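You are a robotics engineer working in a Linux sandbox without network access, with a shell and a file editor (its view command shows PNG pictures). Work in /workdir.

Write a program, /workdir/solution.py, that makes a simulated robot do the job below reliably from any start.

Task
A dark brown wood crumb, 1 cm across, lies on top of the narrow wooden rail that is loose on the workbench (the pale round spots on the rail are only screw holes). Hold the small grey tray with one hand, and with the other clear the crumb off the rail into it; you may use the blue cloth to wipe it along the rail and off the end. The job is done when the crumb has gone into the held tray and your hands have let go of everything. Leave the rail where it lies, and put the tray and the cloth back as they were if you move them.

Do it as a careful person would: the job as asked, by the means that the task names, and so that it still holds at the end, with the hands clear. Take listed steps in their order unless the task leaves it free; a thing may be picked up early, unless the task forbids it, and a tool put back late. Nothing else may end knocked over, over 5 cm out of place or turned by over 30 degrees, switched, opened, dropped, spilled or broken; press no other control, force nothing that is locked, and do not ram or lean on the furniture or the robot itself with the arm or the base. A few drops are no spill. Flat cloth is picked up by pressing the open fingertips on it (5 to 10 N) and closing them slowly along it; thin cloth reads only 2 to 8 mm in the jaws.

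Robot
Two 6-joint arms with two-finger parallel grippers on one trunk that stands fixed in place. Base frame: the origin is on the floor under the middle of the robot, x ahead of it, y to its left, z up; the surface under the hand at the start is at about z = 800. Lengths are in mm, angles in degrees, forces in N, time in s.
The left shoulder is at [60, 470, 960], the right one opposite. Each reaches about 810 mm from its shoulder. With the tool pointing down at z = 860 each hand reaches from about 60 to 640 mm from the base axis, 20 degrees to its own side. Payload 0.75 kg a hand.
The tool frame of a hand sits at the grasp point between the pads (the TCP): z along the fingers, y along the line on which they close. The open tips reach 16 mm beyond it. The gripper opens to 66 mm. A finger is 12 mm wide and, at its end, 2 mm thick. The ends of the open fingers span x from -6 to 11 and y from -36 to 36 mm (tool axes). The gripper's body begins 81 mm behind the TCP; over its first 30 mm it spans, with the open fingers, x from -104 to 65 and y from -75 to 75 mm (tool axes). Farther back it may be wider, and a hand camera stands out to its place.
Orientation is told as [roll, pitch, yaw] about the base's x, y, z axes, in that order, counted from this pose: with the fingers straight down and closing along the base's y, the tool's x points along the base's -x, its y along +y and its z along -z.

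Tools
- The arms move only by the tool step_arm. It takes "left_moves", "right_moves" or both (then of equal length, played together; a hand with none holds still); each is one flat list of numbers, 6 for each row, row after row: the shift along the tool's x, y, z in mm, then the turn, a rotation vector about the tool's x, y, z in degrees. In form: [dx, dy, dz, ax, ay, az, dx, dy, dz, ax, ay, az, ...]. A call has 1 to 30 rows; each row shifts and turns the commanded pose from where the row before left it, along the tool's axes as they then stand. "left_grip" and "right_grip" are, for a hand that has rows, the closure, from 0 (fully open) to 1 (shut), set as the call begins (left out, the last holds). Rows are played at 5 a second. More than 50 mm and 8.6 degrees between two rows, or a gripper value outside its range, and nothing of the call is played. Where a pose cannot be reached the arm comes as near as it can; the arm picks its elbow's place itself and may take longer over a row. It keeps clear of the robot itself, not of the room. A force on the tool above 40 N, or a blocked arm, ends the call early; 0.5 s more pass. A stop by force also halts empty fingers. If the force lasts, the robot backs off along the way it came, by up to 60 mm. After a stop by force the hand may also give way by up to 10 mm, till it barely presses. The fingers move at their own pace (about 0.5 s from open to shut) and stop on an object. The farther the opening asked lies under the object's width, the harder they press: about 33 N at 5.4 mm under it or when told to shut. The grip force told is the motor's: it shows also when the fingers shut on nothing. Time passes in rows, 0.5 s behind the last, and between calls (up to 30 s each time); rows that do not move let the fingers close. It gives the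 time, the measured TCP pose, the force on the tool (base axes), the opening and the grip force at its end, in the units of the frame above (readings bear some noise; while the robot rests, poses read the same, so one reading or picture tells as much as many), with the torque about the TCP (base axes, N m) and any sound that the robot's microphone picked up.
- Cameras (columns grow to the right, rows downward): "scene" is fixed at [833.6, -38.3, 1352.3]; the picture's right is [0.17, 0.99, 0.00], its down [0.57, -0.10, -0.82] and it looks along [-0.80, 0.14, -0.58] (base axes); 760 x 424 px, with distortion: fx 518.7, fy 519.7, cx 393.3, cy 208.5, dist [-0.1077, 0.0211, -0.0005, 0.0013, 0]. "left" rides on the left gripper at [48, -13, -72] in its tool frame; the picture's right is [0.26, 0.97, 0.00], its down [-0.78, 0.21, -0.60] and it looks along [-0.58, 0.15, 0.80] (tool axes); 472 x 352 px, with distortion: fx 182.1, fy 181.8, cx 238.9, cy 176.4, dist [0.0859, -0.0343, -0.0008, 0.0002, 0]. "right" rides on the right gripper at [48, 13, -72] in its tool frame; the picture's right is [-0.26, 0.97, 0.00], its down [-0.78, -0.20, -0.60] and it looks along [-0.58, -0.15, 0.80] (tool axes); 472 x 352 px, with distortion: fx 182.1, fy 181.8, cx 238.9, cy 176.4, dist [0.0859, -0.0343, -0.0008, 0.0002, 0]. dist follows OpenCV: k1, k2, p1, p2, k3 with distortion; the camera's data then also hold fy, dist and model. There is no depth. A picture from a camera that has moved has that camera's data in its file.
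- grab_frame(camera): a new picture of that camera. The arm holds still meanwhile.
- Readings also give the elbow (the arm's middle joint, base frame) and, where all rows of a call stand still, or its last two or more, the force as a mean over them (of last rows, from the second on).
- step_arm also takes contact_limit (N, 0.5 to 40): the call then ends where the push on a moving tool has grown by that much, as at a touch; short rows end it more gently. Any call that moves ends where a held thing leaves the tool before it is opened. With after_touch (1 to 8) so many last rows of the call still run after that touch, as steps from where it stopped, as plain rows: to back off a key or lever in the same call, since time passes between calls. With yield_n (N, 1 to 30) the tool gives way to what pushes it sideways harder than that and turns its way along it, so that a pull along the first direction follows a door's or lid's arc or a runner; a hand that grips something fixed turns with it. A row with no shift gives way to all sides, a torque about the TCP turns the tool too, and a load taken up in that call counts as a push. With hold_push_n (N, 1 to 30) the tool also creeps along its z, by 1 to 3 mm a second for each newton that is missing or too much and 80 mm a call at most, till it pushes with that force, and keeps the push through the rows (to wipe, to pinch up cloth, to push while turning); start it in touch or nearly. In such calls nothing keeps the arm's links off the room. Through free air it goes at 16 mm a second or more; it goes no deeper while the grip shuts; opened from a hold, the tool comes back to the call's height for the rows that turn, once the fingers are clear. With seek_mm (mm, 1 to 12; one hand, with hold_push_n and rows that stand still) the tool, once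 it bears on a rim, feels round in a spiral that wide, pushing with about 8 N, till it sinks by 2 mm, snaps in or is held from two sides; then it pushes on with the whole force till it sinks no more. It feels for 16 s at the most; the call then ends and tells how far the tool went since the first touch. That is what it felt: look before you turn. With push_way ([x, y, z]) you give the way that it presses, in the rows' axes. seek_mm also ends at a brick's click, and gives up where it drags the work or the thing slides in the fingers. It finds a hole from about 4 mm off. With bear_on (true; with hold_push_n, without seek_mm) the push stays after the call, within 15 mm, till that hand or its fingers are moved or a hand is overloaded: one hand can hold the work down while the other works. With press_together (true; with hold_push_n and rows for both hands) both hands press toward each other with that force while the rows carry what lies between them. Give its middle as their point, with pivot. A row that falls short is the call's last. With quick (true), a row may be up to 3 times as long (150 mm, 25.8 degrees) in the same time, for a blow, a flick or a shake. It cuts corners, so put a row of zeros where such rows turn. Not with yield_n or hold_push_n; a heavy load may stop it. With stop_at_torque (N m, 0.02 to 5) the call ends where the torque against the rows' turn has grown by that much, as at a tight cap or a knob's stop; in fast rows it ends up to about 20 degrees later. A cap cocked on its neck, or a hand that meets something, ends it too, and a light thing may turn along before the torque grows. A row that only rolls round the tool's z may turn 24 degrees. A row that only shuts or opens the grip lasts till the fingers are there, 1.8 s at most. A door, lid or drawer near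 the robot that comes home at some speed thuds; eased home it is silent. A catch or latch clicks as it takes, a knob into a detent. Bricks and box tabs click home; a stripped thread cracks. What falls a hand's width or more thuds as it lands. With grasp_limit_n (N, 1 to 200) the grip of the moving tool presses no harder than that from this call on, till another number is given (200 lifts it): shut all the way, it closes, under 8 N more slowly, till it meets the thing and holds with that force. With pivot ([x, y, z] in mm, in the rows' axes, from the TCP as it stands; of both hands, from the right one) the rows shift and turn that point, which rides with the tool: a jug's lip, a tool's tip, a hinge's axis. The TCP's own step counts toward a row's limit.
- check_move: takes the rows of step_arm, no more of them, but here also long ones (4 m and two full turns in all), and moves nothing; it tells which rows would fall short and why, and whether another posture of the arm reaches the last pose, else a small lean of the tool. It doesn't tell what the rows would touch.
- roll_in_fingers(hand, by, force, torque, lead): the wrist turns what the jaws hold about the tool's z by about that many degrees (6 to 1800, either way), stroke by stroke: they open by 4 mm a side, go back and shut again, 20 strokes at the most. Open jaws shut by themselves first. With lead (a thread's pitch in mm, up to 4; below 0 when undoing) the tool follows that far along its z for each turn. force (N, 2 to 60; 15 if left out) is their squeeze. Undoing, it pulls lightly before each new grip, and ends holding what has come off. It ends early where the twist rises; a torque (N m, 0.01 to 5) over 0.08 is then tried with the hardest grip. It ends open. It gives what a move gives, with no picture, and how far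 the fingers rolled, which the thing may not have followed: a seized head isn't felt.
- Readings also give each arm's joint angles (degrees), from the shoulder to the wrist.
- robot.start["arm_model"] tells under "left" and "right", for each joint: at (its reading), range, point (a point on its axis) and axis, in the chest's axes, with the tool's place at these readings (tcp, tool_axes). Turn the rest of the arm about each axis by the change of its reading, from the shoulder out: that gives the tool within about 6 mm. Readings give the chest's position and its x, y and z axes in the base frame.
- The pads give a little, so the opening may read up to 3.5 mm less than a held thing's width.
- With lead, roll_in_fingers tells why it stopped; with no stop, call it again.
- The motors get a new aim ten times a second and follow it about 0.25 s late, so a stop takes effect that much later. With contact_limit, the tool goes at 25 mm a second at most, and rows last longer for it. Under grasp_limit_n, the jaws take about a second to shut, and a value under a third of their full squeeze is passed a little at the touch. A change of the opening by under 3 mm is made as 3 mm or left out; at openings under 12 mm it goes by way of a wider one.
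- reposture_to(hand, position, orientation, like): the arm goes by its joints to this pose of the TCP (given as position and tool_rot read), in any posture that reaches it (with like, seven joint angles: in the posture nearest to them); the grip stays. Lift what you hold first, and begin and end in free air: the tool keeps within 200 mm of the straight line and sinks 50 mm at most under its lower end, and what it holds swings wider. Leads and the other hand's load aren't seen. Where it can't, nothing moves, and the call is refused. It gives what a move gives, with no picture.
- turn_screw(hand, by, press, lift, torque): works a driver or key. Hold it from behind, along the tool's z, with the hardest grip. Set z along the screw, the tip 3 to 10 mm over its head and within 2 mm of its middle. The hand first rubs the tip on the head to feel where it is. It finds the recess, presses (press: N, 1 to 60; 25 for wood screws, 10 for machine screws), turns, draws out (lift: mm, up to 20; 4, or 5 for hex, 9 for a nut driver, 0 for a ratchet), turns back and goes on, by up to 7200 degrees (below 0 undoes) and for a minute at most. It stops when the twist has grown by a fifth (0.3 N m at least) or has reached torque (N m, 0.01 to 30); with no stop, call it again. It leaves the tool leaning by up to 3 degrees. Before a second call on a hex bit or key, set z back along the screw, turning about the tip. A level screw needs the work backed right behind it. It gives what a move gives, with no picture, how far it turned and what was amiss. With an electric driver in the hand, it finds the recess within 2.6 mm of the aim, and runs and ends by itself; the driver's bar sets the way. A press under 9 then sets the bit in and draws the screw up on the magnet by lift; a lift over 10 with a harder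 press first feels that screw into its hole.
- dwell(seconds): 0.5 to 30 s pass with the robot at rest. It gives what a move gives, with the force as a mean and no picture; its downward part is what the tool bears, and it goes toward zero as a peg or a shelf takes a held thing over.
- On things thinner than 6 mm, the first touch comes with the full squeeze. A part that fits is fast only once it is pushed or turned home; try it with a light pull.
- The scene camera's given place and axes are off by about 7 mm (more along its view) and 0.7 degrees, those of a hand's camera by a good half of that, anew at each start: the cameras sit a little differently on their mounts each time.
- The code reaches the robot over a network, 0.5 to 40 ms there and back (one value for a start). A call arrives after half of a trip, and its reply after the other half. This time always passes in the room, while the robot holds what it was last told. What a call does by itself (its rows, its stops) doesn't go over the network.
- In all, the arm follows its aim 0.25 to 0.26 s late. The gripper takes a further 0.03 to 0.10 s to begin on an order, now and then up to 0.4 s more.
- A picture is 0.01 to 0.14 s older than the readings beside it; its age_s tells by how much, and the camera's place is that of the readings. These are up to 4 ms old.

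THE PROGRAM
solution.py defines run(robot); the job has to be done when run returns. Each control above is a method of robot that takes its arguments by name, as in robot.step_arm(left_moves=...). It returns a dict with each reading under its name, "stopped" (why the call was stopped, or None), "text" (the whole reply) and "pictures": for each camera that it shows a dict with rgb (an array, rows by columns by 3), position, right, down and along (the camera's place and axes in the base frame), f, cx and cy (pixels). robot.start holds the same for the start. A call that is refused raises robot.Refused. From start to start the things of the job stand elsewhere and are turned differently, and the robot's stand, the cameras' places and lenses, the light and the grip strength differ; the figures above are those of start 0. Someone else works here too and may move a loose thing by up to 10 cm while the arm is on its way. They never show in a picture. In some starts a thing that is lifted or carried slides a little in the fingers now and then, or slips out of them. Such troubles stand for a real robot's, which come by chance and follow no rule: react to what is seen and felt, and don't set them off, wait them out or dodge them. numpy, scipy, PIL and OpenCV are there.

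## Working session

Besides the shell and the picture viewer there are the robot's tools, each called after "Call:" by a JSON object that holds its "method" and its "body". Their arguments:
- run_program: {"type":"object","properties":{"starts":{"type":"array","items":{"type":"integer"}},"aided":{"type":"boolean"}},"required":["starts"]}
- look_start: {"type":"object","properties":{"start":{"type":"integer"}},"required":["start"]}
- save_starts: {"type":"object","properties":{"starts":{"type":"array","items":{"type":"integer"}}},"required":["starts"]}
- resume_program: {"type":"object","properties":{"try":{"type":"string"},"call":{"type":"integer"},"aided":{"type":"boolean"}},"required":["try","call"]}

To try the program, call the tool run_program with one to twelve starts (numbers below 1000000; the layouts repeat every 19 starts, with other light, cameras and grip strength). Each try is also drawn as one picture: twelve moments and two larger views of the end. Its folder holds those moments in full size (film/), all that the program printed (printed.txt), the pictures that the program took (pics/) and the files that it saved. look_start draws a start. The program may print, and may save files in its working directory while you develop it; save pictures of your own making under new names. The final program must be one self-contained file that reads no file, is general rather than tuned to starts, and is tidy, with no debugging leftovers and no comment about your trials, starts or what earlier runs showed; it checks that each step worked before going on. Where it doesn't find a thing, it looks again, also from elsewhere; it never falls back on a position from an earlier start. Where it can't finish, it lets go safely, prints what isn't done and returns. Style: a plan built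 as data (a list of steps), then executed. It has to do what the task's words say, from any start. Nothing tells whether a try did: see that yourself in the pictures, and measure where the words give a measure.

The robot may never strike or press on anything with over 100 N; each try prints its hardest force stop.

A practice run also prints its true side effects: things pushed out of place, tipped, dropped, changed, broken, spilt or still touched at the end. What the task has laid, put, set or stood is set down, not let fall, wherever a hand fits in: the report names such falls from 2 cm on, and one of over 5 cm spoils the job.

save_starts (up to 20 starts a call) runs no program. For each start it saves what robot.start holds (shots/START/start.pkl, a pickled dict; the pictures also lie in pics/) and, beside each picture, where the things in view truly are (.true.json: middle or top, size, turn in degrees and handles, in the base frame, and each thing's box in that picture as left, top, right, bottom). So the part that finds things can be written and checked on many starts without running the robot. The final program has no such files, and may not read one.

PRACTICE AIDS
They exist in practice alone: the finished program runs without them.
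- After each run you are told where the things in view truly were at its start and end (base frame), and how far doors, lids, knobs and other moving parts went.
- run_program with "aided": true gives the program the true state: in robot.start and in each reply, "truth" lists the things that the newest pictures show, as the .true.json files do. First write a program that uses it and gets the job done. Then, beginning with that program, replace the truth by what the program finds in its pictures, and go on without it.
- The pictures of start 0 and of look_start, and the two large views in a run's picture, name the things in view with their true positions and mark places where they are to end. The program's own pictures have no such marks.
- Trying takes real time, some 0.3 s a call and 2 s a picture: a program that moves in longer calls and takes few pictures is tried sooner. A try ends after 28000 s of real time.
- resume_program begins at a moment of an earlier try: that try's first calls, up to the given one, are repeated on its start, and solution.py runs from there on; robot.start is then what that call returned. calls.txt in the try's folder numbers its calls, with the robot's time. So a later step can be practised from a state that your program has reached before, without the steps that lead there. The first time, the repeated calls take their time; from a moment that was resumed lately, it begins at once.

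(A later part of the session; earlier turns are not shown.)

```bash
cd /workdir && cat dev/p4_job.py
```

```text
# ---------------------------------------------------------------- choosing poses

TRAY_JAWS, SWEEP_JAWS, PINCH_JAWS = 34.0, 26.0, 19.0
TRAY_LIFT, TRAY_PITCH = 18.0, 6.0       # the tray when carried, and when held against the rail
WAITING_GAP = 48.0                      # between the rail's end and the tray, before the two are lined up
BLADE = np.array([3.6, -SWEEP_JAWS / 2, 0.0])   # the middle of the sweeping fingertip's edge, in tool axes
RUN_UP, PUSH, FOLLOW_THROUGH = 13.0, 18.0, 14.0
STAND_FRONT, STAND_TOP = 195.0, 865.0   # the robot's own stand


def room_for_hand(hand, width, rail):
    """The least distance from a hand at this pose to the rail and to the robot's stand."""
    rings = ((-1.2, 8.4, 3.0, 0.0), (-5.0, 13.0, 10.0, -18.0), (-8.5, 18.0, 17.0, -38.0), (-13.0, 31.0, 23.0, -60.0))
    fingers = [[x, side * (width / 2 + y), z] for *xs, y, z in rings for x in xs for side in (-1, 1)]
    points = hand.at(fingers + [[x, y, -97.0] for x in (-104, 0, 65) for y in (-75, -40, 0, 40, 75)])
    back, across = rail.local(points)
    off_rail = np.column_stack([np.maximum(-back, back - RAIL[0]), np.abs(across) - RAIL[1] / 2, points[:, 2] - rail.end[2]])
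    off_stand = points[:, [0, 2]] - [STAND_FRONT, STAND_TOP]
    return min(np.linalg.norm(np.maximum(off, 0), axis=1).min() for off in (off_rail, off_stand))


def tray_grips():
    """The ways to pinch one of the tray's walls, leaning along it, as poses in the tray's axes."""
    for wall in (0, 90, 180, 270):
        out, behind = (TRAY[1] / 2, 26.0) if wall % 180 else (TRAY[0] / 2, 10.0)
        for heading in (wall - 90, wall + 90):
            for lean in (34.0, 27.0):
                yield Pose(way(wall) * (out - 1.5) - way(heading) * behind + UP * (TRAY[2] - 22.0), leaning(heading, lean))


def mouth_of(grip):
    """The middle of the rim that a gripping hand points to, with x leading out over it, in the tray's axes."""
    facing = 90.0 * round(grip.heading / 90.0)
    return Pose(way(facing) * TRAY / 2 + UP * TRAY[2], turn(UP * facing))


def waiting_pose(tray, grip, rail):
    """The lifted tray with its mouth toward the rail's end. It keeps the tilt that it showed on the bench."""
    mouth = tray @ mouth_of(grip)
    R = mouth.R @ turn(UP * wrap(rail.heading + 180 - mouth.heading))
    return Pose(np.r_[rail.at(-WAITING_GAP, 10.0)[:2], mouth.p[2] + TRAY_LIFT], R) @ mouth_of(grip).inverse()


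def choose_grip(arm, tray, home, rail):
    def merit(grip):
        hand = tray @ grip
        turning = abs(wrap(hand.heading - rail.heading - 180))
        if turning > 115:
            return -np.inf
        at_rail = (waiting_pose(tray, grip, rail) @ grip).shifted(-way(rail.heading) * WAITING_GAP)
        ease = min(arm.ease(pose) for pose in (hand, backed_off(hand, 130), home @ grip, at_rail))
        worst = min(ease, 0.6 * min(room_for_hand(pose @ grip, TRAY_JAWS, rail) for pose in (tray, home)), 24.0)
        return worst + (worst > 0) * (abs(grip.p[1]) / 10 + 20 * grip.R[2, 0] - turning / 45)

    grip = max(tray_grips(), key=merit)
    log('grip choice', grip.p, round((tray @ grip).heading), 'lean', round(np.degrees(np.arcsin(grip.R[2, 0]))), 'merit', round(merit(grip), 1))
    if merit(grip) <= 0:
        raise Setback("no wall of the tray can be taken")
    return grip


def backed_off(hand, by):
    return hand.shifted(-hand.R[:, 2] * by)


def way_round(start, goal, rail):
    """Tray poses that lead from `start` to `goal` round the rail's end, turning only well clear of it."""
    def leaving(pose):
        back, across = rail.local(pose.p)
        short = back + np.hypot(*TRAY[:2]) / 2 + 25.0
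        if short < 5:
            return [pose]
        aside = way(rail.heading + 90) * np.sign(across) * 10.0 * (abs(across) > TRAY[1] / 2)
        return [pose, pose.shifted(aside + way(rail.heading) * short)]

    return leaving(start) + leaving(goal)[::-1]


def behind_crumb(crumb, rail):
    """The hand's pose for a push toward the middle of the rail's end: one fingertip behind the crumb, the other in the air."""
    back, across = rail.local(crumb)
    heading = rail.heading - np.clip(np.degrees((across - np.clip(across, -3, 3)) / max(back, 30.0)), -12, 12)
    R = turn(way(heading - 90) * 28.0) @ leaning(heading + 90, 0)
    return Pose(crumb - way(heading) * RUN_UP - UP * CRUMB_HEIGHT / 2 - R @ BLADE, R)


def round_crumb(crumb, R):
    """The hand's pose for a pinch: the crumb between the fingertips, toward their lower corner."""
    pad = np.array([3.6 - 4.5 * R[2, 0], 0.0, -2.0])
    return Pose(np.r_[(crumb - R @ pad)[:2], crumb[2] - CRUMB_HEIGHT / 2], R)


def choose_pinch(arm, crumb, rail):
    """Tool axes for a pinch that keeps the hand off the rail."""
    def merit(choice):
        twist, lean = choice
        hand = round_crumb(crumb, leaning(rail.heading + twist, lean))
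        room = room_for_hand(hand, PINCH_JAWS, rail)
        return min(arm.ease(hand), arm.ease(hand.shifted(UP * 55)), 2 * room, 14.0) - abs(twist + 5) / 30 - abs(lean - 10) / 4

    twist, lean = max(((twist, lean) for twist in (-20, -5, 25, 60, 90) for lean in (-14, -6, 2, 10, 18, 26)), key=merit)
    log('pinch choice', twist, lean, round(merit((twist, lean)), 1))
    return leaning(rail.heading + twist, lean)


# ---------------------------------------------------------------- the job

LEFT_LOOKOUTS = [Pose([410, 270, 1060], leaning(-90, 45)), Pose([340, 140, 1040], leaning(-90, 35)),
                 Pose([480, 200, 1000], leaning(-70, 35)), Pose([400, 380, 1040], leaning(-90, 35))]
RIGHT_LOOKOUTS = [Pose([400, -160, 1020], leaning(90, 42)), Pose([460, -110, 990], leaning(90, 38)),
                  Pose([360, -260, 1000], leaning(90, 42)), Pose([350, -60, 1000], leaning(90, 38))]
CRUMB_LOOKOUTS = [(55, 0, 110), (90, 12, 60), (170, 0, 70), (30, 70, 100), (60, -60, 100), (190, 70, 90), (270, 0, 90)]
TRAY_FACTS = {"tray found", "tray held", "tray brought", "tray down", "tray at the end", "tray slid"}


class Job:
    """What is known so far, and the steps that add to it. `facts` holds what has been checked to be so."""

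    def __init__(self, robot):
        self.robot = robot
        self.left, self.right = Arm(robot, "left"), Arm(robot, "right")
        self.left_eye, self.right_eye = HandCamera(self.left), HandCamera(self.right)
        self.facts = set()
        self.rail = self.crumb = None           # as the right hand sees them
        self.tray = None                        # as the left hand last saw it on the bench
        self.home = None                        # its pose before it was first taken
        self.facing = None                      # its heading at the last check, to tell its two ends apart
        self.in_hand = None                     # its pose in the left hand's axes
        self.skew = np.zeros(3)                 # from where the left hand takes it to be to where the right sees it
        self.specks = []                        # spots on the bench that proved not to be the crumb

    @property
    def held_tray(self):
        return self.left.pose @ self.in_hand

    @property
    def mouth(self):
        return mouth_of(self.in_hand.inverse())

    # -- looking

    def look_at_rail(self):
        """A picture from the right hand. It also brings the rail's place up to date."""
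        view = self.right_eye.look()
        rail = find_rail(view)
        if rail and abs(wrap(rail.heading - self.rail.heading)) < 20:
            self.rail = rail if rail.end_seen else Rail(rail.at(rail.local(self.rail.end)[0]), rail.heading, True)
        log('rail', rail and (rail.end, round(rail.heading, 1), rail.end_seen))
        return view

    def sight_tray(self, view):
        """The held tray as the right hand's picture shows it."""
        levelled = turn(np.degrees(np.cross(self.tray.R[:, 2], UP))) @ self.held_tray.R
        tray = locate_tray(view, Pose(self.held_tray.p + self.skew, levelled))
        self.skew = tray.p - self.held_tray.p if tray else np.zeros(3)
        if not tray:
            raise Setback("the right hand does not see the tray")
        return tray

    def mouth_by_rail(self, view):
        """How the held tray's mouth stands to the rail's end: the gap, the offset across it, the twist."""
        mouth = self.sight_tray(view) @ self.mouth
        lift = 0.0 if "tray down" in self.facts else (self.held_tray @ self.mouth).p[2] - (self.tray @ self.mouth).p[2]
        back, across = self.rail.local(view.slide_to(mouth.p, BENCH_Z + TRAY[2] + lift))
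        twist = wrap(mouth.heading - self.rail.heading - 180)
        log('MOUTH gap %.1f across %.1f twist %.1f' % (-back + across * np.radians(twist), across, twist))
        return -back + across * np.radians(twist), across, twist

    def spot_crumb(self, view):
        """The middle of the crumb, on the rail or else on the bench, or None."""
        on_rail, on_bench = crumbs_on_rail(view, self.rail), []
        spots = [p for contrast, p in on_rail if contrast > (0.16 if self.rail.local(p)[0] > 12 else 0.28)]
        spots.sort(key=lambda p: self.rail.local(p)[0] < 8)
        if not spots:
            on_bench = crumbs_on_bench(view, self.rail)
            spots = [p for contrast, p in on_bench if contrast > 0.5 and all(apart(p, speck) > 25 for speck in self.specks)]
        log('spots', [(round(c, 2), np.array(self.rail.local(p))) for c, p in on_rail[:3]], [(round(c, 2), p) for c, p in on_bench[:3]])
        return spots[0] if spots else None

    def crumb_near(self, view, point, radius):
        spots = crumbs_near(view, point, self.rail.heading, radius)
        log('near', [(round(c, 2), p - point) for c, p in spots[:2]])
        if not spots or spots[0][0] < 0.18:
            raise Setback("the crumb has moved")
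        return spots[0][1]

    def look_into_tray(self, view):
        """Look for the crumb in the held tray: with the left hand, then in this picture from the right."""
        if crumb_in_tray(self.check_tray_held(), self.held_tray) or crumb_in_tray(view, self.sight_tray(view)):
            self.facts.add("crumb in tray")

    def check_tray_held(self):
        """Measure how the tray sits in the left hand; it may have slid, or slipped out. Returns the picture."""
        view = self.left_eye.look()
        if self.left.width < 0.8:
            self.facts -= TRAY_FACTS
            self.facing += wrap(self.held_tray.heading - self.facing) / 2
            raise Setback("the tray is not in the hand")
        tray = locate_held_tray(view, view.hand @ self.in_hand)
        if tray:
            self.in_hand = view.hand.inverse() @ tray
        grip, self.facing = self.in_hand.inverse(), self.held_tray.heading
        log('in hand', bool(tray), 'width', self.left.width, grip.p, 'lean %.1f' % np.degrees(np.arcsin(grip.R[2, 0])))
        if grip.p[2] > TRAY[2] - 13.0 or not 15 < np.degrees(np.arcsin(grip.R[2, 0])) < 46:
            self.facts.add("tray slid")
            raise Setback("the tray has slid in the fingers")
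        return view

    def check_crumb_held(self):
        if not 1.5 < self.right.width < 10.0:
            self.facts -= {"crumb found", "crumb fallen", "crumb held"}
            raise Setback("the crumb is not in the fingers")

    # -- moving

    def raise_hand(self, arm, height):
        """Straight up, till the fingertips are so high over the bench."""
        short = BENCH_Z + height - arm.pose.p[2]
        if short > 3:
            arm.move(arm.pose.shifted(UP * short), pace=8.0)

    def look_from(self, back, across, height):
        """Look down from so high over the rail, with the open fingers to either side of it."""
        self.raise_hand(self.right, 75.0)
        if self.right.width < OPEN - 5:
            self.right.grip(OPEN)
        self.right.move(Pose(self.rail.at(back, across, height), leaning(self.rail.heading, 30)))
        return self.look_at_rail()

    def make_room(self):
        """Take the right hand back along the rail, away from the tray."""
        if self.rail.local(self.right.pose.p)[0] < 150:
            self.raise_hand(self.right, 75.0)
            self.right.move(Pose(self.rail.at(180, 0, 90), leaning(self.rail.heading, 25)))

    def move_tray(self, goal, pace):
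        self.left.move(goal @ self.in_hand.inverse(), pace, about=self.in_hand.p)

    def leave_rail_end(self):
        if "tray down" in self.facts:
            self.facts -= {"tray down", "tray at the end"}
            self.left.move(self.left.pose.shifted(way(self.rail.heading) * 14 + UP * 10), pace=4.0)

    def release_tray(self):
        self.left.touch_down(56.0)
        self.left.grip(TRAY_JAWS)
        self.facts -= TRAY_FACTS
        self.left.move(backed_off(self.left.pose, 55).shifted(UP * 5), pace=8.0)

    def carry_tray(self, goal):
        self.leave_rail_end()
        start = Pose(np.r_[self.held_tray.p[:2], goal.p[2]], self.held_tray.R)
        for pose in way_round(start, goal, self.rail):
            self.move_tray(pose, 10.0)
        self.check_tray_held()

    def come_down(self, pose_for):
        """Bring the right hand down to `pose_for(crumb)` in two looks. Returns the lower one's picture."""
        self.right.move(pose_for(self.crumb).shifted(UP * 55), pace=18.0)
        before, self.crumb = self.crumb, self.spot_crumb(self.look_at_rail())
        if self.crumb is None or abs(self.crumb[2] - before[2]) > RAIL[2] / 2:
            self.specks += [before] if "crumb fallen" in self.facts else []
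            self.facts -= {"crumb found", "crumb fallen"}
            raise Setback("the crumb is not where it was seen")
        if apart(self.crumb, before) > 30:
            raise Setback("the crumb has moved")
        self.right.move(pose_for(self.crumb).shifted(UP * 18), pace=10.0)
        view = self.right_eye.look()
        before, self.crumb = self.crumb, self.crumb_near(view, self.crumb, 11.0)
        self.rail = Rail(self.rail.end + self.crumb - before, self.rail.heading, True)
        self.right.glide(pose_for(self.crumb).p + UP * 14 - self.right.goal.p)
        self.right.touch_down(36.0)
        return view

    def line_up(self, point, aside, height):
        """Slide the sweeping fingertip sideways till it is in line with `point`, and keep it down at `height`."""
        for _ in range(4):
            blade = self.right.pose.at(BLADE)
            miss, lift = (point - blade) @ aside, max(blade[2] - height - 0.5, 0.0)
            log('line up %.1f %.1f' % (miss, blade[2] - height))
            if abs(miss) < 1.2 and lift < 1.0:
                return
            self.right.glide(aside * miss * 0.8 - UP * lift)

    # -- the steps

    def find_rail(self):
        for lookout in RIGHT_LOOKOUTS:
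            self.right.move(lookout)
            self.rail = find_rail(self.right_eye.look())
            if self.rail and self.rail.end_seen:
                self.look_from(90, 0, 100)
                return self.facts.add("rail found")
        raise Setback("the rail's end is not to be seen")

    def find_tray(self):
        self.make_room()
        self.raise_hand(self.left, 90.0)
        if self.left.width < OPEN - 5:
            self.left.grip(OPEN)
        for lookout in LEFT_LOOKOUTS:
            self.left.move(lookout)
            tray = search_tray(self.left_eye.look())
            if tray:
                self.left.move(Pose(tray.p + [0, 85, 150], leaning(-90, 32)))
                tray = locate_tray(self.left_eye.look(), tray)
            if tray:
                flipped = self.facing is not None and abs(wrap(tray.heading - self.facing)) > 90
                self.tray = Pose(tray.p, tray.R @ turn(UP * (180 if flipped else 0)))
                self.facing = self.tray.heading
                return self.facts.add("tray found")
        raise Setback("the tray is not to be seen")

    def take_tray(self):
        grip = choose_grip(self.left, self.tray, self.home or self.tray, self.rail)
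        self.facts.discard("tray found")
        for distance, leeway in ((130, 35.0), (55, 15.0), (0, 9.0)):
            self.left.move(backed_off(self.tray @ grip, distance), pace=20.0 if distance else 7.0)
            view = self.left_eye.look()
            tray = locate_tray(view, self.tray) if distance else fit_tray(view, self.tray, (8, 8, 4, 1.5, 1.5, 8))[0]
            log('take', distance, tray and (tray.at(grip.p) - self.tray.at(grip.p), tray.local(view.hand.p) - grip.p))
            if not tray or apart(tray.at(grip.p), self.tray.at(grip.p)) > leeway or abs(wrap(tray.heading - self.tray.heading)) > leeway:
                raise Setback("the tray is not where it was seen")
            self.tray = tray
            if self.left.width > TRAY_JAWS + 5:
                self.left.grip(TRAY_JAWS)
        self.home = self.home or self.tray
        self.left.grip(0.0, wait=5)
        self.in_hand = grip.inverse()
        self.facts |= {"tray found", "tray held"}
        self.left.move(self.left.pose.shifted(UP * TRAY_LIFT), pace=4.0)
        self.check_tray_held()

    def set_tray_down(self):
        """Level the tray and let go of it, right where it is."""
        self.make_room()
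        self.leave_rail_end()
        level = self.tray.R @ turn(UP * (self.held_tray.heading - self.tray.heading))
        self.move_tray(Pose(self.held_tray.p + UP * 6, level), 4.0)
        self.release_tray()

    def bring_tray(self):
        self.carry_tray(waiting_pose(self.tray, self.in_hand.inverse(), self.rail))
        self.facts.add("tray brought")

    def find_crumb(self):
        for lookout in CRUMB_LOOKOUTS:
            view = self.look_from(*lookout)
            if "crumb touched" in self.facts and lookout[0] < 60:
                self.look_into_tray(view)
            if "crumb in tray" in self.facts:
                return
            self.crumb = self.spot_crumb(view)
            if self.crumb is not None and self.crumb[2] > self.rail.end[2]:
                return self.facts.add("crumb found")
            if self.crumb is not None and "tray down" not in self.facts:
                return self.facts.update({"crumb found", "crumb fallen"})
            if "tray down" in self.facts and (self.crumb is not None or lookout[0] > 100):
                self.facts.discard("tray brought")
                raise Setback("the crumb is neither on the rail nor in the tray")
        self.specks = []
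        raise Setback("the crumb is not to be seen")

    def set_tray_to_end(self):
        """The right camera sees both the rail's end and the tray, and so guides the left hand."""
        view = self.look_from(20, -10, 100)
        self.facts.discard("tray brought")
        for _ in range(4):
            gap, across, twist = self.mouth_by_rail(view)
            mouth = self.held_tray @ self.mouth
            level = (self.tray @ self.mouth).R @ turn(UP * wrap(mouth.heading - twist - (self.tray @ self.mouth).heading))
            goal = mouth.p - way(self.rail.heading) * (gap - 16.0) - way(self.rail.heading + 90) * across
            goal = Pose(np.r_[goal[:2], (self.tray @ self.mouth).p[2] + 14.0], level @ turn([0, TRAY_PITCH, 0]))
            if apart(goal.p, mouth.p) < 7 and np.linalg.norm(turn_of(goal.R.T @ mouth.R)) < 3:
                break
            self.move_tray(goal @ self.mouth.inverse(), 6.0)
            view = self.look_at_rail()
        else:
            raise Setback("the tray does not line up with the rail")
        self.facts.add("tray down")
        self.left.touch_down(56.0)
        for _ in range(3):
            gap, across, _ = self.mouth_by_rail(self.look_at_rail())
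            sideways = np.clip(across, -gap / 2, gap / 2) if gap > 5 else 0.0
            if gap > 0.5:
                self.left.glide(-way(self.rail.heading) * min(gap + 1.0, 25.0) - way(self.rail.heading + 90) * sideways)
            if gap < 5:
                self.check_tray_held()
                return self.facts.update({"tray brought", "tray at the end"})
        raise Setback("the tray does not come up to the rail's end")

    def sweep_crumb(self):
        """A few short pushes toward the rail's end, with a look before each. The last goes over the end."""
        self.raise_hand(self.right, 75.0)
        self.right.grip(SWEEP_JAWS)
        view = self.come_down(lambda crumb: behind_crumb(crumb, self.rail))
        ahead, aside = way(self.right.goal.heading - 90), way(self.right.goal.heading)
        touch = self.right.pose.at(BLADE)[2]
        crumb = self.crumb_near(self.right_eye.look(), view.slide_to(self.crumb, touch + 1.2), 11.0)
        rail = Rail(self.rail.end + crumb - self.crumb, self.rail.heading, True)
        self.facts.add("crumb touched")
        for _ in range(4):
            back, across = rail.local(crumb)
            log('TOUCH', crumb - self.right.pose.at(BLADE), 'back %.1f across %.1f' % (back, across))
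            self.line_up(crumb + aside * np.clip(0.1 * across, -1.2, 1.2), aside, touch)
            self.check_tray_held()
            run_up = (crumb - self.right.pose.at(BLADE)) @ ahead
            if back < PUSH + 12:
                self.facts.discard("crumb found")
                self.right.glide(ahead * (run_up + back + FOLLOW_THROUGH), pace=12.0)
                break
            self.right.glide(ahead * (run_up + PUSH), pace=5.0)
            self.right.glide(-ahead * 9.0)
            self.crumb = crumb + ahead * PUSH - rail.end + self.rail.end
            crumb = self.crumb_near(self.right_eye.look(), crumb + ahead * PUSH, 14.0)
        self.right.move(self.right.pose.shifted(UP * 25), pace=6.0)
        if "crumb found" not in self.facts:
            self.look_into_tray(self.right_eye.look())

    def pinch_crumb(self):
        self.raise_hand(self.right, 75.0)
        self.right.grip(PINCH_JAWS)
        R = choose_pinch(self.right, self.crumb, self.rail)
        view = self.come_down(lambda crumb: round_crumb(crumb, R))
        crumb = view.slide_to(self.crumb, self.right.pose.p[2] + CRUMB_HEIGHT / 2)
        log('TOUCH', self.right.pose.p, 'miss', (round_crumb(crumb, R).p - self.right.pose.p) @ R)
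        self.right.glide(round_crumb(crumb, R).p - self.right.pose.p)
        self.facts.add("crumb touched")
        log('touch look', self.right_eye.look() and '')
        self.right.grip(0.0, force=5.0, wait=6)
        self.check_crumb_held()
        self.facts.add("crumb held")
        self.right.move(self.right.pose.shifted(UP * (TRAY_LIFT + TRAY[2] + 14)), pace=6.0)

    def set_crumb_in_tray(self):
        R = leaning(self.rail.heading - 15, 32)
        self.right.move(Pose(self.rail.at(-15, 20, TRAY_LIFT + 12), R), pace=10.0)
        self.check_crumb_held()
        mouth = self.sight_tray(self.right_eye.look()) @ self.mouth
        for height in (14.0, -20.0):
            self.right.move(Pose(mouth.at([-32.0, 0.0, height]), R), pace=6.0)
        self.check_tray_held()
        self.right.grip(15.0)
        self.facts -= {"crumb found", "crumb fallen", "crumb held"}
        self.right.move(backed_off(self.right.pose, 60).shifted(UP * 15), pace=8.0)
        if crumb_in_tray(self.check_tray_held(), self.held_tray):
            self.facts.add("crumb in tray")

    def put_tray_back(self):
        self.make_room()
        self.carry_tray(self.home.shifted(UP * TRAY_LIFT))
        self.move_tray(self.home.shifted(UP * 10), 3.0)
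        self.release_tray()
        tray = locate_tray(self.left_eye.look(), self.home)
        if not tray or apart(tray.p, self.home.p) > 15 or abs(wrap(tray.heading - self.home.heading)) > 10:
            raise Setback("the tray does not stand as it stood")
        self.facts.add("tray back")

    def check_crumb(self):
        self.raise_hand(self.left, 70.0)
        self.left.grip(OPEN)
        for heading in (-90, -125, -55):
            lookout = Pose(self.home.p - way(heading) * 70 + UP * 100, leaning(heading, 28))
            if self.left.ease(lookout) > 0:
                self.left.move(lookout)
                view = self.left_eye.look()
                if crumb_in_tray(view, locate_tray(view, self.home) or self.home):
                    return self.facts.add("crumb seen")
        self.facts -= {"crumb in tray", "tray back"}
        raise Setback("the crumb does not show in the tray")

    def clear_hands(self):
        for arm in (self.right, self.left):
            self.raise_hand(arm, 170.0)
            arm.grip(OPEN)
        self.facts.add("hands clear")

    def take_stock(self):
        """After a setback: find out what the hands still hold."""
        reply = self.robot.dwell(seconds=0.5)
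        self.left.read(reply)
        self.right.read(reply)
        for fact, check in (("crumb held", self.check_crumb_held), ("tray held", self.check_tray_held)):
            try:
                if fact in self.facts:
                    check()
            except Setback as setback:
                print("Setback:", setback)

    def let_go(self):
        """Give up safely: set down what is held, and lift the hands."""
        def set_crumb_down():
            self.right.move(Pose(self.rail.at(60, 0, 20), leaning(self.rail.heading - 5, 14)), pace=8.0)
            self.right.touch_down(36.0)
            self.right.grip(PINCH_JAWS)

        for fact, action in (("crumb held", set_crumb_down), ("tray held", self.put_tray_back), ("tray held", self.set_tray_down)):
            try:
                if fact in self.facts:
                    action()
            except (Setback, self.robot.Refused) as setback:
                print("Setback:", setback)
        for arm in (self.right, self.left):
            try:
                self.raise_hand(arm, 170.0)
            except (Setback, self.robot.Refused) as setback:
                print("Setback:", setback)


# A step is due when all the facts under `given` hold and none under `unless`. The first step that is due
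# is done next, so after a setback the plan goes on from wherever the checks have put it.
Step = namedtuple("Step", "name action given unless tries")
PLAN = [
    Step("find the rail", Job.find_rail, [], ["rail found"], 2),
    Step("set the slid tray down", Job.set_tray_down, ["tray slid"], [], 8),
    Step("find the tray", Job.find_tray, [], ["tray found", "tray back"], 12),
    Step("take hold of the tray", Job.take_tray, [], ["tray held", "tray back"], 12),
    Step("bring the tray to the rail", Job.bring_tray, [], ["tray brought", "crumb in tray"], 12),
    Step("find the crumb", Job.find_crumb, [], ["crumb found", "crumb in tray"], 12),
    Step("pick up the fallen crumb", Job.pinch_crumb, ["crumb fallen"], ["crumb held"], 10),
    Step("set the fallen crumb in the tray", Job.set_crumb_in_tray, ["crumb held"], [], 6),
    Step("hold the tray against the rail's end", Job.set_tray_to_end, [], ["tray at the end", "crumb in tray"], 8),
    Step("sweep the crumb into the tray", Job.sweep_crumb, [], ["crumb in tray"], 15),
    Step("put the tray back", Job.put_tray_back, [], ["tray back"], 8),
    Step("see that the crumb is still in the tray", Job.check_crumb, [], ["crumb seen"], 2),
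    Step("clear the hands", Job.clear_hands, [], ["hands clear"], 3),
]


def run(robot):
    job, tried = Job(robot), Counter()
    while True:
        due = [step for step in PLAN if job.facts.issuperset(step.given) and job.facts.isdisjoint(step.unless)]
        if not due:
            print("Done: the crumb is in the tray, and the tray is back in its place.")
            return
        step = due[0]
        tried[step.name] += 1
        if tried[step.name] > step.tries:
            job.let_go()
            print("Not done:", "; ".join(step.name for step in due))
            return
        log('STEP', step.name)
        try:
            step.action(job)
        except (Setback, robot.Refused) as setback:
            log('SETBACK', setback)
            print("Setback (%s): %s" % (step.name, setback))
            job.take_stock()
```

```bash
cd /workdir && cat dev/p0_debug.py dev/p1_motion.py dev/p2_camera.py
```

```text
import pickle
import numpy as np
np.set_printoptions(suppress=True, linewidth=220, precision=1)
def log(*a):
    with open('log.txt', 'a') as f: print(' '.join(str(x) for x in a).replace('array', '').replace('np.float64', ''), file=f)
SHOTS = [0]
def keep(reply, side, width, tag=''):
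    SHOTS[0] += 1
    pickle.dump(dict(pic=reply['pictures'][side], truth=reply.get('truth'), width=width, side=side, tag=tag), open('v%03d_%s.pkl' % (SHOTS[0], side), 'wb'))
    T = {t['name']: t for t in reply.get('truth') or []}
    log('LOOK', SHOTS[0], side, tag, *['%s %s %d %d' % (n[-4:], [int(v) for v in T[n]['centre']], T[n]['yaw'], T[n]['tilt']) for n in ('screw tray', 'bung chip') if n in T])
"""Clear a wood crumb off a rail into a tray.

The left hand takes the tray by one wall and holds it like a dustpan against the rail's end. The right
hand sweeps the crumb along the rail with one fingertip, off the end and into the tray. The tray then
goes back to its place. A crumb that misses the tray is pinched off the bench and set down in it.

Lengths are in mm and angles in degrees. A hand's position is the point between its fingertips. Each
hand steers by its own camera, so that the error in its readings drops out as it comes near.
"""
from collections import Counter, namedtuple

import cv2
import numpy as np
from scipy import ndimage
from scipy.optimize import least_squares
from scipy.spatial.transform import Rotation

UP = np.array([0.0, 0.0, 1.0])
TIP = np.array([0.0, 0.0, 16.0])        # from the TCP to the fingertips, in tool axes
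OPEN = 66.0
BENCH_Z = 800.0
TRAY = np.array([130.0, 90.0, 32.0])
TRAY_CORNER, TRAY_FLARE, TRAY_WALL = 10.0, 1.0, 2.0
RAIL = np.array([641.0, 32.0, 38.0])
CRUMB_HEIGHT = 5.0


class Setback(Exception):
    """A step did not work out."""


# ---------------------------------------------------------------- geometry

def turn(vector):
    return Rotation.from_rotvec(vector, degrees=True).as_matrix()


def turn_of(matrix):
    return Rotation.from_matrix(matrix).as_rotvec(degrees=True)


def way(heading):
    return np.array([np.cos(np.radians(heading)), np.sin(np.radians(heading)), 0.0])


def wrap(angle):
    return (angle + 180.0) % 360.0 - 180.0


def apart(a, b):
    """The level distance between two points."""
    return float(np.linalg.norm((a - b)[:2]))


def leaning(heading, lean):
    """Tool axes that point down and `lean` degrees toward `heading`, with the camera on that side."""
    s, c = np.sin(np.radians(lean)), np.cos(np.radians(lean))
    x, z = way(heading) * c + UP * s, way(heading) * s - UP * c
    return np.column_stack([x, np.cross(z, x), z])


class Pose:
    """A place and three axes. The tray's are the middle of its underside and its long side, short side and up."""

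    def __init__(self, p, R):
        self.p, self.R = np.array(p, float), np.array(R, float)

    def at(self, local):
        return self.p + np.asarray(local, float) @ self.R.T

    def local(self, point):
        return (np.asarray(point, float) - self.p) @ self.R

    def __matmul__(self, other):
        return Pose(self.at(other.p), self.R @ other.R)

    def inverse(self):
        return Pose(-self.p @ self.R, self.R.T)

    def shifted(self, by):
        return Pose(self.p + by, self.R)

    @property
    def heading(self):
        return np.degrees(np.arctan2(self.R[1, 0], self.R[0, 0]))


# ---------------------------------------------------------------- arms

class Chain:
    """Forward and inverse kinematics of one arm."""

    def __init__(self, model, chest):
        self.used = [i for i, axis in enumerate(model["axis"]) if np.linalg.norm(axis) > 0.5]
        self.q0 = np.array(model["at"], float)[self.used]
        self.range = np.array(model["range"], float)[self.used]
        self.axes = np.array(model["axis"], float)[self.used]
        self.axes /= np.linalg.norm(self.axes, axis=1)[:, None]
        self.points = np.array(model["point"], float)[self.used] + chest
        self.R0 = Rotation.from_matrix(np.array(model["tool_axes"], float).T).as_matrix()
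        self.p0 = np.array(model["tcp"], float) + chest + self.R0 @ TIP

    def forward(self, q):
        """The hand's pose and the Jacobian at the joint angles q."""
        R, t, axes, points = np.eye(3), np.zeros(3), [], []
        for axis, point, T in zip(self.axes, self.points, turn(self.axes * (q - self.q0)[:, None])):
            axes.append(R @ axis)
            points.append(R @ point + t)
            t, R = t + R @ (point - T @ point), R @ T
        p, axes = R @ self.p0 + t, np.array(axes)
        return Pose(p, R @ self.R0), np.vstack([np.radians(np.cross(axes, p - np.array(points))).T, axes.T])

    def inverse(self, goal, seed):
        q = np.array(seed, float)
        for _ in range(40):
            pose, J = self.forward(q)
            miss = np.r_[goal.p - pose.p, turn_of(goal.R @ pose.R.T)]
            if np.abs(miss).max() < 0.005:
                return q
            step = np.linalg.solve(J.T @ J + 1e-4 * np.eye(6), J.T @ miss)
            q += step * min(1.0, 15.0 / np.abs(step).max())
        return None


class Arm:
    """One arm, moved along joint paths with the dead band of each joint's friction made up for."""

    def __init__(self, robot, side):
        self.robot, self.side = robot, side
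        self.chain = Chain(robot.start["arm_model"][side], np.array(robot.start["chest position"], float))
        self.read(robot.start)
        self.aim = self.goal = self.pose
        self.before, self.offset, self.sense = self.q, np.zeros(6), np.zeros(6)

    def read(self, reply):
        side = self.side
        R = Rotation.from_euler("xyz", reply[side + "_tool_rot"], degrees=True).as_matrix() @ np.diag([-1.0, 1.0, -1.0])
        self.pose = Pose(np.array(reply[side + "_position"], float) + R @ TIP, R)
        self.width = reply[side + "_gripper_width"]
        joints = np.array(reply[side + "_joint angles"], float)[self.chain.used]
        q = self.chain.inverse(self.pose, joints)
        self.q = joints if q is None else q

    def ease(self, goal):
        """How many degrees this pose keeps from the joints' stops, a straight elbow and a straight wrist."""
        q = self.chain.inverse(goal, self.q)
        if q is None:
            return -90.0
        return min((q - self.chain.range[:, 0]).min(), (self.chain.range[:, 1] - q).min(), q[2] - 25.0, q[4] - 12.0)

    def lead(self, q):
        """How far each joint's command has to run ahead of q. The shoulder's share grows with its load."""
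        load = np.clip(q[1] / 30.0, -0.3, 1.6)
        middle = np.array([0.05, -0.05 - 0.5 * load, 0.0, 0.0, -0.1, 0.0])
        half = np.array([0.1, 1.0 + 0.25 * load, 0.22, 0.08, 0.2, 0.05])
        return middle + self.offset + half * self.sense

    def play(self, aims, **options):
        """Command these poses in turn. Returns False if the robot stopped on the way."""
        rows = []
        for aim in aims:
            shift, spin = aim.at(-TIP) - self.aim.at(-TIP), turn_of(self.aim.R.T @ aim.R)
            n = int(max(np.linalg.norm(shift) / 48.0, np.linalg.norm(spin) / 8.3)) + 1
            rows += [np.r_[(self.aim.R @ turn(spin * i / n)).T @ shift / n, spin / n] for i in range(n)]
            self.aim = aim
        for k in range(0, len(rows), 30):
            reply = self.robot.step_arm(**{self.side + "_moves": np.ravel(rows[k:k + 30]).tolist()}, **options)
            self.read(reply)
            if reply["stopped"]:
                log('STOP', self.side, reply["stopped"])
                self.aim, self.offset = self.pose, np.zeros(6)
                return False
        return True

    def follow(self, path, turn_back=True):
        aims = []
        for q in path:
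            moving = np.abs(q - self.before) > 0.06
            self.sense = np.where(moving & turn_back, np.sign(q - self.before), self.sense)
            self.before = np.where(moving, q, self.before)
            aims.append(self.chain.forward(q + self.lead(q))[0])
        if not self.play(aims):
            raise Setback("the %s hand was stopped on its way" % self.side)

    def line(self, start, goal, pace, about):
        """Joint angles on the way to `goal`. The point `about` (tool axes) goes straight, some `pace` mm a step."""
        shift, spin = goal.at(about) - start.at(about), turn_of(goal.R @ start.R.T)
        n = int(max(np.linalg.norm(shift) / pace, np.linalg.norm(spin) / min(6.0, pace / 2.5)) * 1.25) + 1
        path, q = [], self.q
        for s in np.arange(1, n + 1) / n:
            s = 0.5 * s + 0.5 * s * s * (3 - 2 * s)
            R = turn(spin * s) @ start.R
            q = self.chain.inverse(Pose(start.at(about) + shift * s - R @ about, R), q)
            if q is None or (q < self.chain.range[:, 0]).any() or (q > self.chain.range[:, 1]).any():
                raise Setback("the %s hand does not reach %s" % (self.side, goal.p.round()))
            path.append(q)
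        self.goal = goal
        return path

    def move(self, goal, pace=25.0, about=(0.0, 0.0, 0.0)):
        """Go straight to `goal` through free air, and learn from what the joints fall short."""
        path, self.before = self.line(self.pose, goal, pace, about), self.q
        self.follow(path)
        self.offset = np.clip(self.offset + 0.6 * np.clip(path[-1] - self.q, -1.0, 1.0), -2.5, 2.5)
        log('move', self.side, goal.p.round(1), 'err', (self.pose.p - goal.p).round(1), 'q', self.q.round(0), 'off', self.offset.round(1))

    def glide(self, by, pace=4.0, turn_back=True):
        """Shift the last goal, with no correction: the hand goes on bearing on what it touches."""
        self.follow(self.line(self.goal, self.goal.shifted(by), pace, np.zeros(3)), turn_back)
        log('glide', self.side, self.goal.p.round(1), 'err', (self.pose.p - self.goal.p).round(1))

    def touch_down(self, depth):
        """Sink till the hand stalls on something, `depth` mm at most, then ease off so that it rests lightly."""
        self.glide(-4.0 * UP)
        heights, stalled = [self.pose.p[2]], 0.0
        for _ in range(int(depth / 2) - 2):
            self.glide(-2.0 * UP)
            heights.append(self.pose.p[2])
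            stalled = stalled + 2.0 if heights[-2] - heights[-1] < 0.8 else 0.0
            if stalled >= 6.0 and heights[-1] > self.goal.p[2] + 3.5:
                return self.glide(UP * (stalled - 1.0), turn_back=False)
        raise Setback("the %s hand does not touch down" % self.side)

    def grip(self, width, force=200.0, wait=2):
        self.play([self.aim] * wait, **{self.side + "_grip": float(1.0 - width / OPEN), "grasp_limit_n": force})
        log('grip', self.side, width, '->', self.width)


# ---------------------------------------------------------------- pictures

def sample(image, pixels):
    grid = np.asarray(pixels, np.float32)
    shape = grid.shape[:-1]
    grid = grid.reshape(-1, shape[-1], 2)
    out = cv2.remap(np.asarray(image, np.float32), grid[..., 0], grid[..., 1], cv2.INTER_LINEAR, borderMode=cv2.BORDER_REPLICATE)
    return out.reshape(shape + image.shape[2:])


def plane_grid(centre, heading, along, across):
    """Points of a level grid: columns run along `heading`, rows across it."""
    return centre + along[None, :, None] * way(heading) + across[:, None, None] * way(heading + 90)


class View:
    """One picture with its camera's place, and its pixels sorted by colour relative to the bench."""

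    def __init__(self, picture):
        self.rgb = np.asarray(picture["rgb"], np.float32)
        self.K = np.array([[picture["f"], 0, picture["cx"]], [0, picture.get("fy", picture["f"]), picture["cy"]], [0, 0, 1.0]])
        self.dist = np.array(picture.get("dist", np.zeros(5)), float)
        self.origin = np.array(picture["position"], float)
        self.axes = Rotation.from_matrix(np.array([picture[k] for k in ("right", "down", "along")], float)).as_matrix()
        self.free = np.ones(self.rgb.shape[:2], np.uint8)
        self.sort_colours()

    def sort_colours(self):
        logs = np.log(cv2.GaussianBlur(self.rgb, (0, 0), 1.0) + 6.0)
        tones = np.dstack([logs[..., 2] - logs[..., 0], logs[..., 0] + logs[..., 2] - 2 * logs[..., 1], logs.mean(2)])
        spots = self.project(plane_grid(np.array([430.0, 0.0, BENCH_Z]), 0, np.arange(-200, 200, 5.0), np.arange(-500, 400, 5.0)))
        seen = sample(tones, spots)[self.inside(spots)]
        if len(seen) < 200:
            seen = tones[::4, ::4].reshape(-1, 3)
        seen = seen[seen[:, 2] > np.percentile(seen[:, 2], 95) - 0.6]
        seen = seen[seen[:, 0] < np.percentile(seen[:, 0], 5) + 0.35]
        self.bench_tone = np.median(seen[seen[:, 1] < np.percentile(seen[:, 1], 20) + 0.06], 0)
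        self.blue, self.red, self.light = np.moveaxis(tones - self.bench_tone, 2, 0)
        red = cv2.GaussianBlur(self.red, (0, 0), 1.0)
        self.bench = (red < 0.05) & (self.blue < 0.28) & (self.light > -0.9)
        self.brown = (red >= 0.05) & (self.blue < 0.22) & (self.light < 0.1)
        self.grey = (self.blue > 0.28) & (self.blue < 0.95) & (self.light > -0.75)

    def project(self, points):
        local = (np.asarray(points, float) - self.origin) @ self.axes.T
        depth = np.maximum(local[..., 2], 1e-3)
        x, y = local[..., 0] / depth, local[..., 1] / depth
        k1, k2, p1, p2, k3 = self.dist
        r2 = x * x + y * y
        gain = 1 + r2 * (k1 + r2 * (k2 + r2 * k3))
        u = self.K[0, 0] * (x * gain + 2 * p1 * x * y + p2 * (r2 + 2 * x * x)) + self.K[0, 2]
        v = self.K[1, 1] * (y * gain + p1 * (r2 + 2 * y * y) + 2 * p2 * x * y) + self.K[1, 2]
        return np.where((r2 < 3.2)[..., None], np.stack([u, v], -1), -1000.0)

    def slide_to(self, point, z):
        """The point at height z that is seen in the same direction as `point`."""
        ray = point - self.origin
        return self.origin + ray * (z - self.origin[2]) / ray[2]

    def inside(self, pixels):
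        h, w = self.rgb.shape[:2]
        return (pixels[..., 0] > 2) & (pixels[..., 0] < w - 3) & (pixels[..., 1] > 2) & (pixels[..., 1] < h - 3)

    def shows(self, pixels):
        return self.inside(pixels) & (sample(self.free, pixels) > 0.99)

    def edges(self, signal, pixels, normals, reach):
        """Where `signal` drops most steeply along each normal, and by how much."""
        steps = np.arange(-reach, reach + 0.01, 0.25)
        line = pixels[:, None] + normals[:, None] * steps[None, :, None]
        drop = sample(signal, line - normals[:, None]) - sample(signal, line + normals[:, None])
        best = drop.argmax(1)
        rows = np.arange(len(pixels))
        return line[rows, best], np.where((best > 0) & (best < len(steps) - 1), drop[rows, best], 0.0)


def outward_normals(pixels, ahead):
    tangents = ahead - pixels
    tangents /= np.maximum(np.linalg.norm(tangents, axis=-1, keepdims=True), 1e-9)
    return np.stack([-tangents[..., 1], tangents[..., 0]], -1)


class HandCamera:
    """A hand's camera. Its true seat on the hand is found from where the open fingertips show."""

    OUTLINE = np.array([[12.5, 9.2, -18.0], [8.4, 2.7, 0.0], [8.4, 0.0, 0.0], [-1.2, 0.0, 0.0], [-5.2, 0.0, -22.0]])
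    PARTS = ([((-1.7, 9.0), (-0.3, 3.2), 0.5), ((-11.0, 21.5), (-0.5, 21.0), -52.0)],
             [((-11.0, 22.0), (-0.5, 22.0), -52.0), ((-13.0, 29.5), (-0.5, 25.5), -64.0),
              ((-18.0, 29.5), (-0.5, 28.0), -80.0), ((-18.0, 15.0), (-0.5, 28.0), -97.0)])

    def __init__(self, arm):
        self.arm = arm
        first = View(arm.robot.start["pictures"][arm.side])
        self.mount_p, self.mount_R = arm.pose.local(first.origin), first.axes @ arm.pose.R
        self.shift = np.zeros(3)
        self.open_views = []
        self.place(first)

    def look(self):
        reply = self.arm.robot.grab_frame(camera=self.arm.side)
        keep(reply, self.arm.side, self.arm.width)
        return self.place(View(reply["pictures"][self.arm.side]))

    def place(self, view):
        R = view.axes.T @ self.mount_R
        view.hand = Pose(view.origin - R @ self.mount_p, R)
        view.width = self.arm.width
        if view.width > 60 and len(self.open_views) < 4:
            self.open_views.append(view)
            self.calibrate()
        view.origin = view.hand.at(self.mount_p + self.shift)
        for side in (-1, 1):
            for part in self.PARTS:
                corners = np.array([[x, side * (y + view.width / 2), z] for xs, ys, z in part for x in xs for y in ys])
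                mix = np.linspace(0, 1, 25)[:, None, None, None]
                pixels = view.project(view.hand.at((corners[:, None] * mix + corners[None] * (1 - mix)).reshape(-1, 3)))
                cv2.fillConvexPoly(view.free, cv2.convexHull(pixels[pixels[:, 0] > -999].round().astype(np.int32)), 0)
        view.free = cv2.erode(view.free, np.ones((3, 3), np.uint8))
        return view

    def outline(self, view, shift):
        points, ahead = [], []
        for side in (-1, 1):
            for i, n in ((0, 8), (2, 5), (3, 8)):
                a, b = (self.OUTLINE[i:i + 2] + [0, view.width / 2, 0]) * [1, side, 1]
                points.append(a + (b - a) * ((np.arange(n) + 0.7) / (n + 0.4))[:, None])
                ahead.append(points[-1] + (b - a) * side * 0.01)
        pixels, ahead = (view.project(view.origin + (np.vstack(P) - self.mount_p - shift[..., None, :]) @ view.hand.R.T) for P in (points, ahead))
        return pixels, outward_normals(pixels, ahead)

    def calibrate(self):
        back = self.mount_p / np.linalg.norm(self.mount_p)
        up = np.cross([0, 1, 0], back)
        across = np.arange(-11, 11.1, 1.0)
        shifts = np.stack(np.meshgrid(across, across, np.arange(-9, 9.1, 2.25)), -1).reshape(-1, 3) @ np.array([up, np.cross(back, up), back])
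        score = 0
        for view in self.open_views:
            pixels, normals = self.outline(view, shifts)
            score = score + np.clip(sample(view.light, pixels + 2 * normals) - sample(view.light, pixels - 2 * normals), -0.3, 0.5).mean(1)
        shift = shifts[score.argmax()]
        for _ in range(2):
            found = []
            for view in self.open_views:
                pixels, normals = self.outline(view, shift)
                found.append((view, normals) + view.edges(-np.exp(view.light), pixels, normals, 3.0))

            def misses(x):
                return np.concatenate([((self.outline(v, x)[0] - e) * n).sum(1)[s > 0.08] for v, n, e, s in found] + [x / 6.0])

            shift = least_squares(misses, shift, loss="soft_l1", f_scale=0.5).x
        self.shift = shift
```

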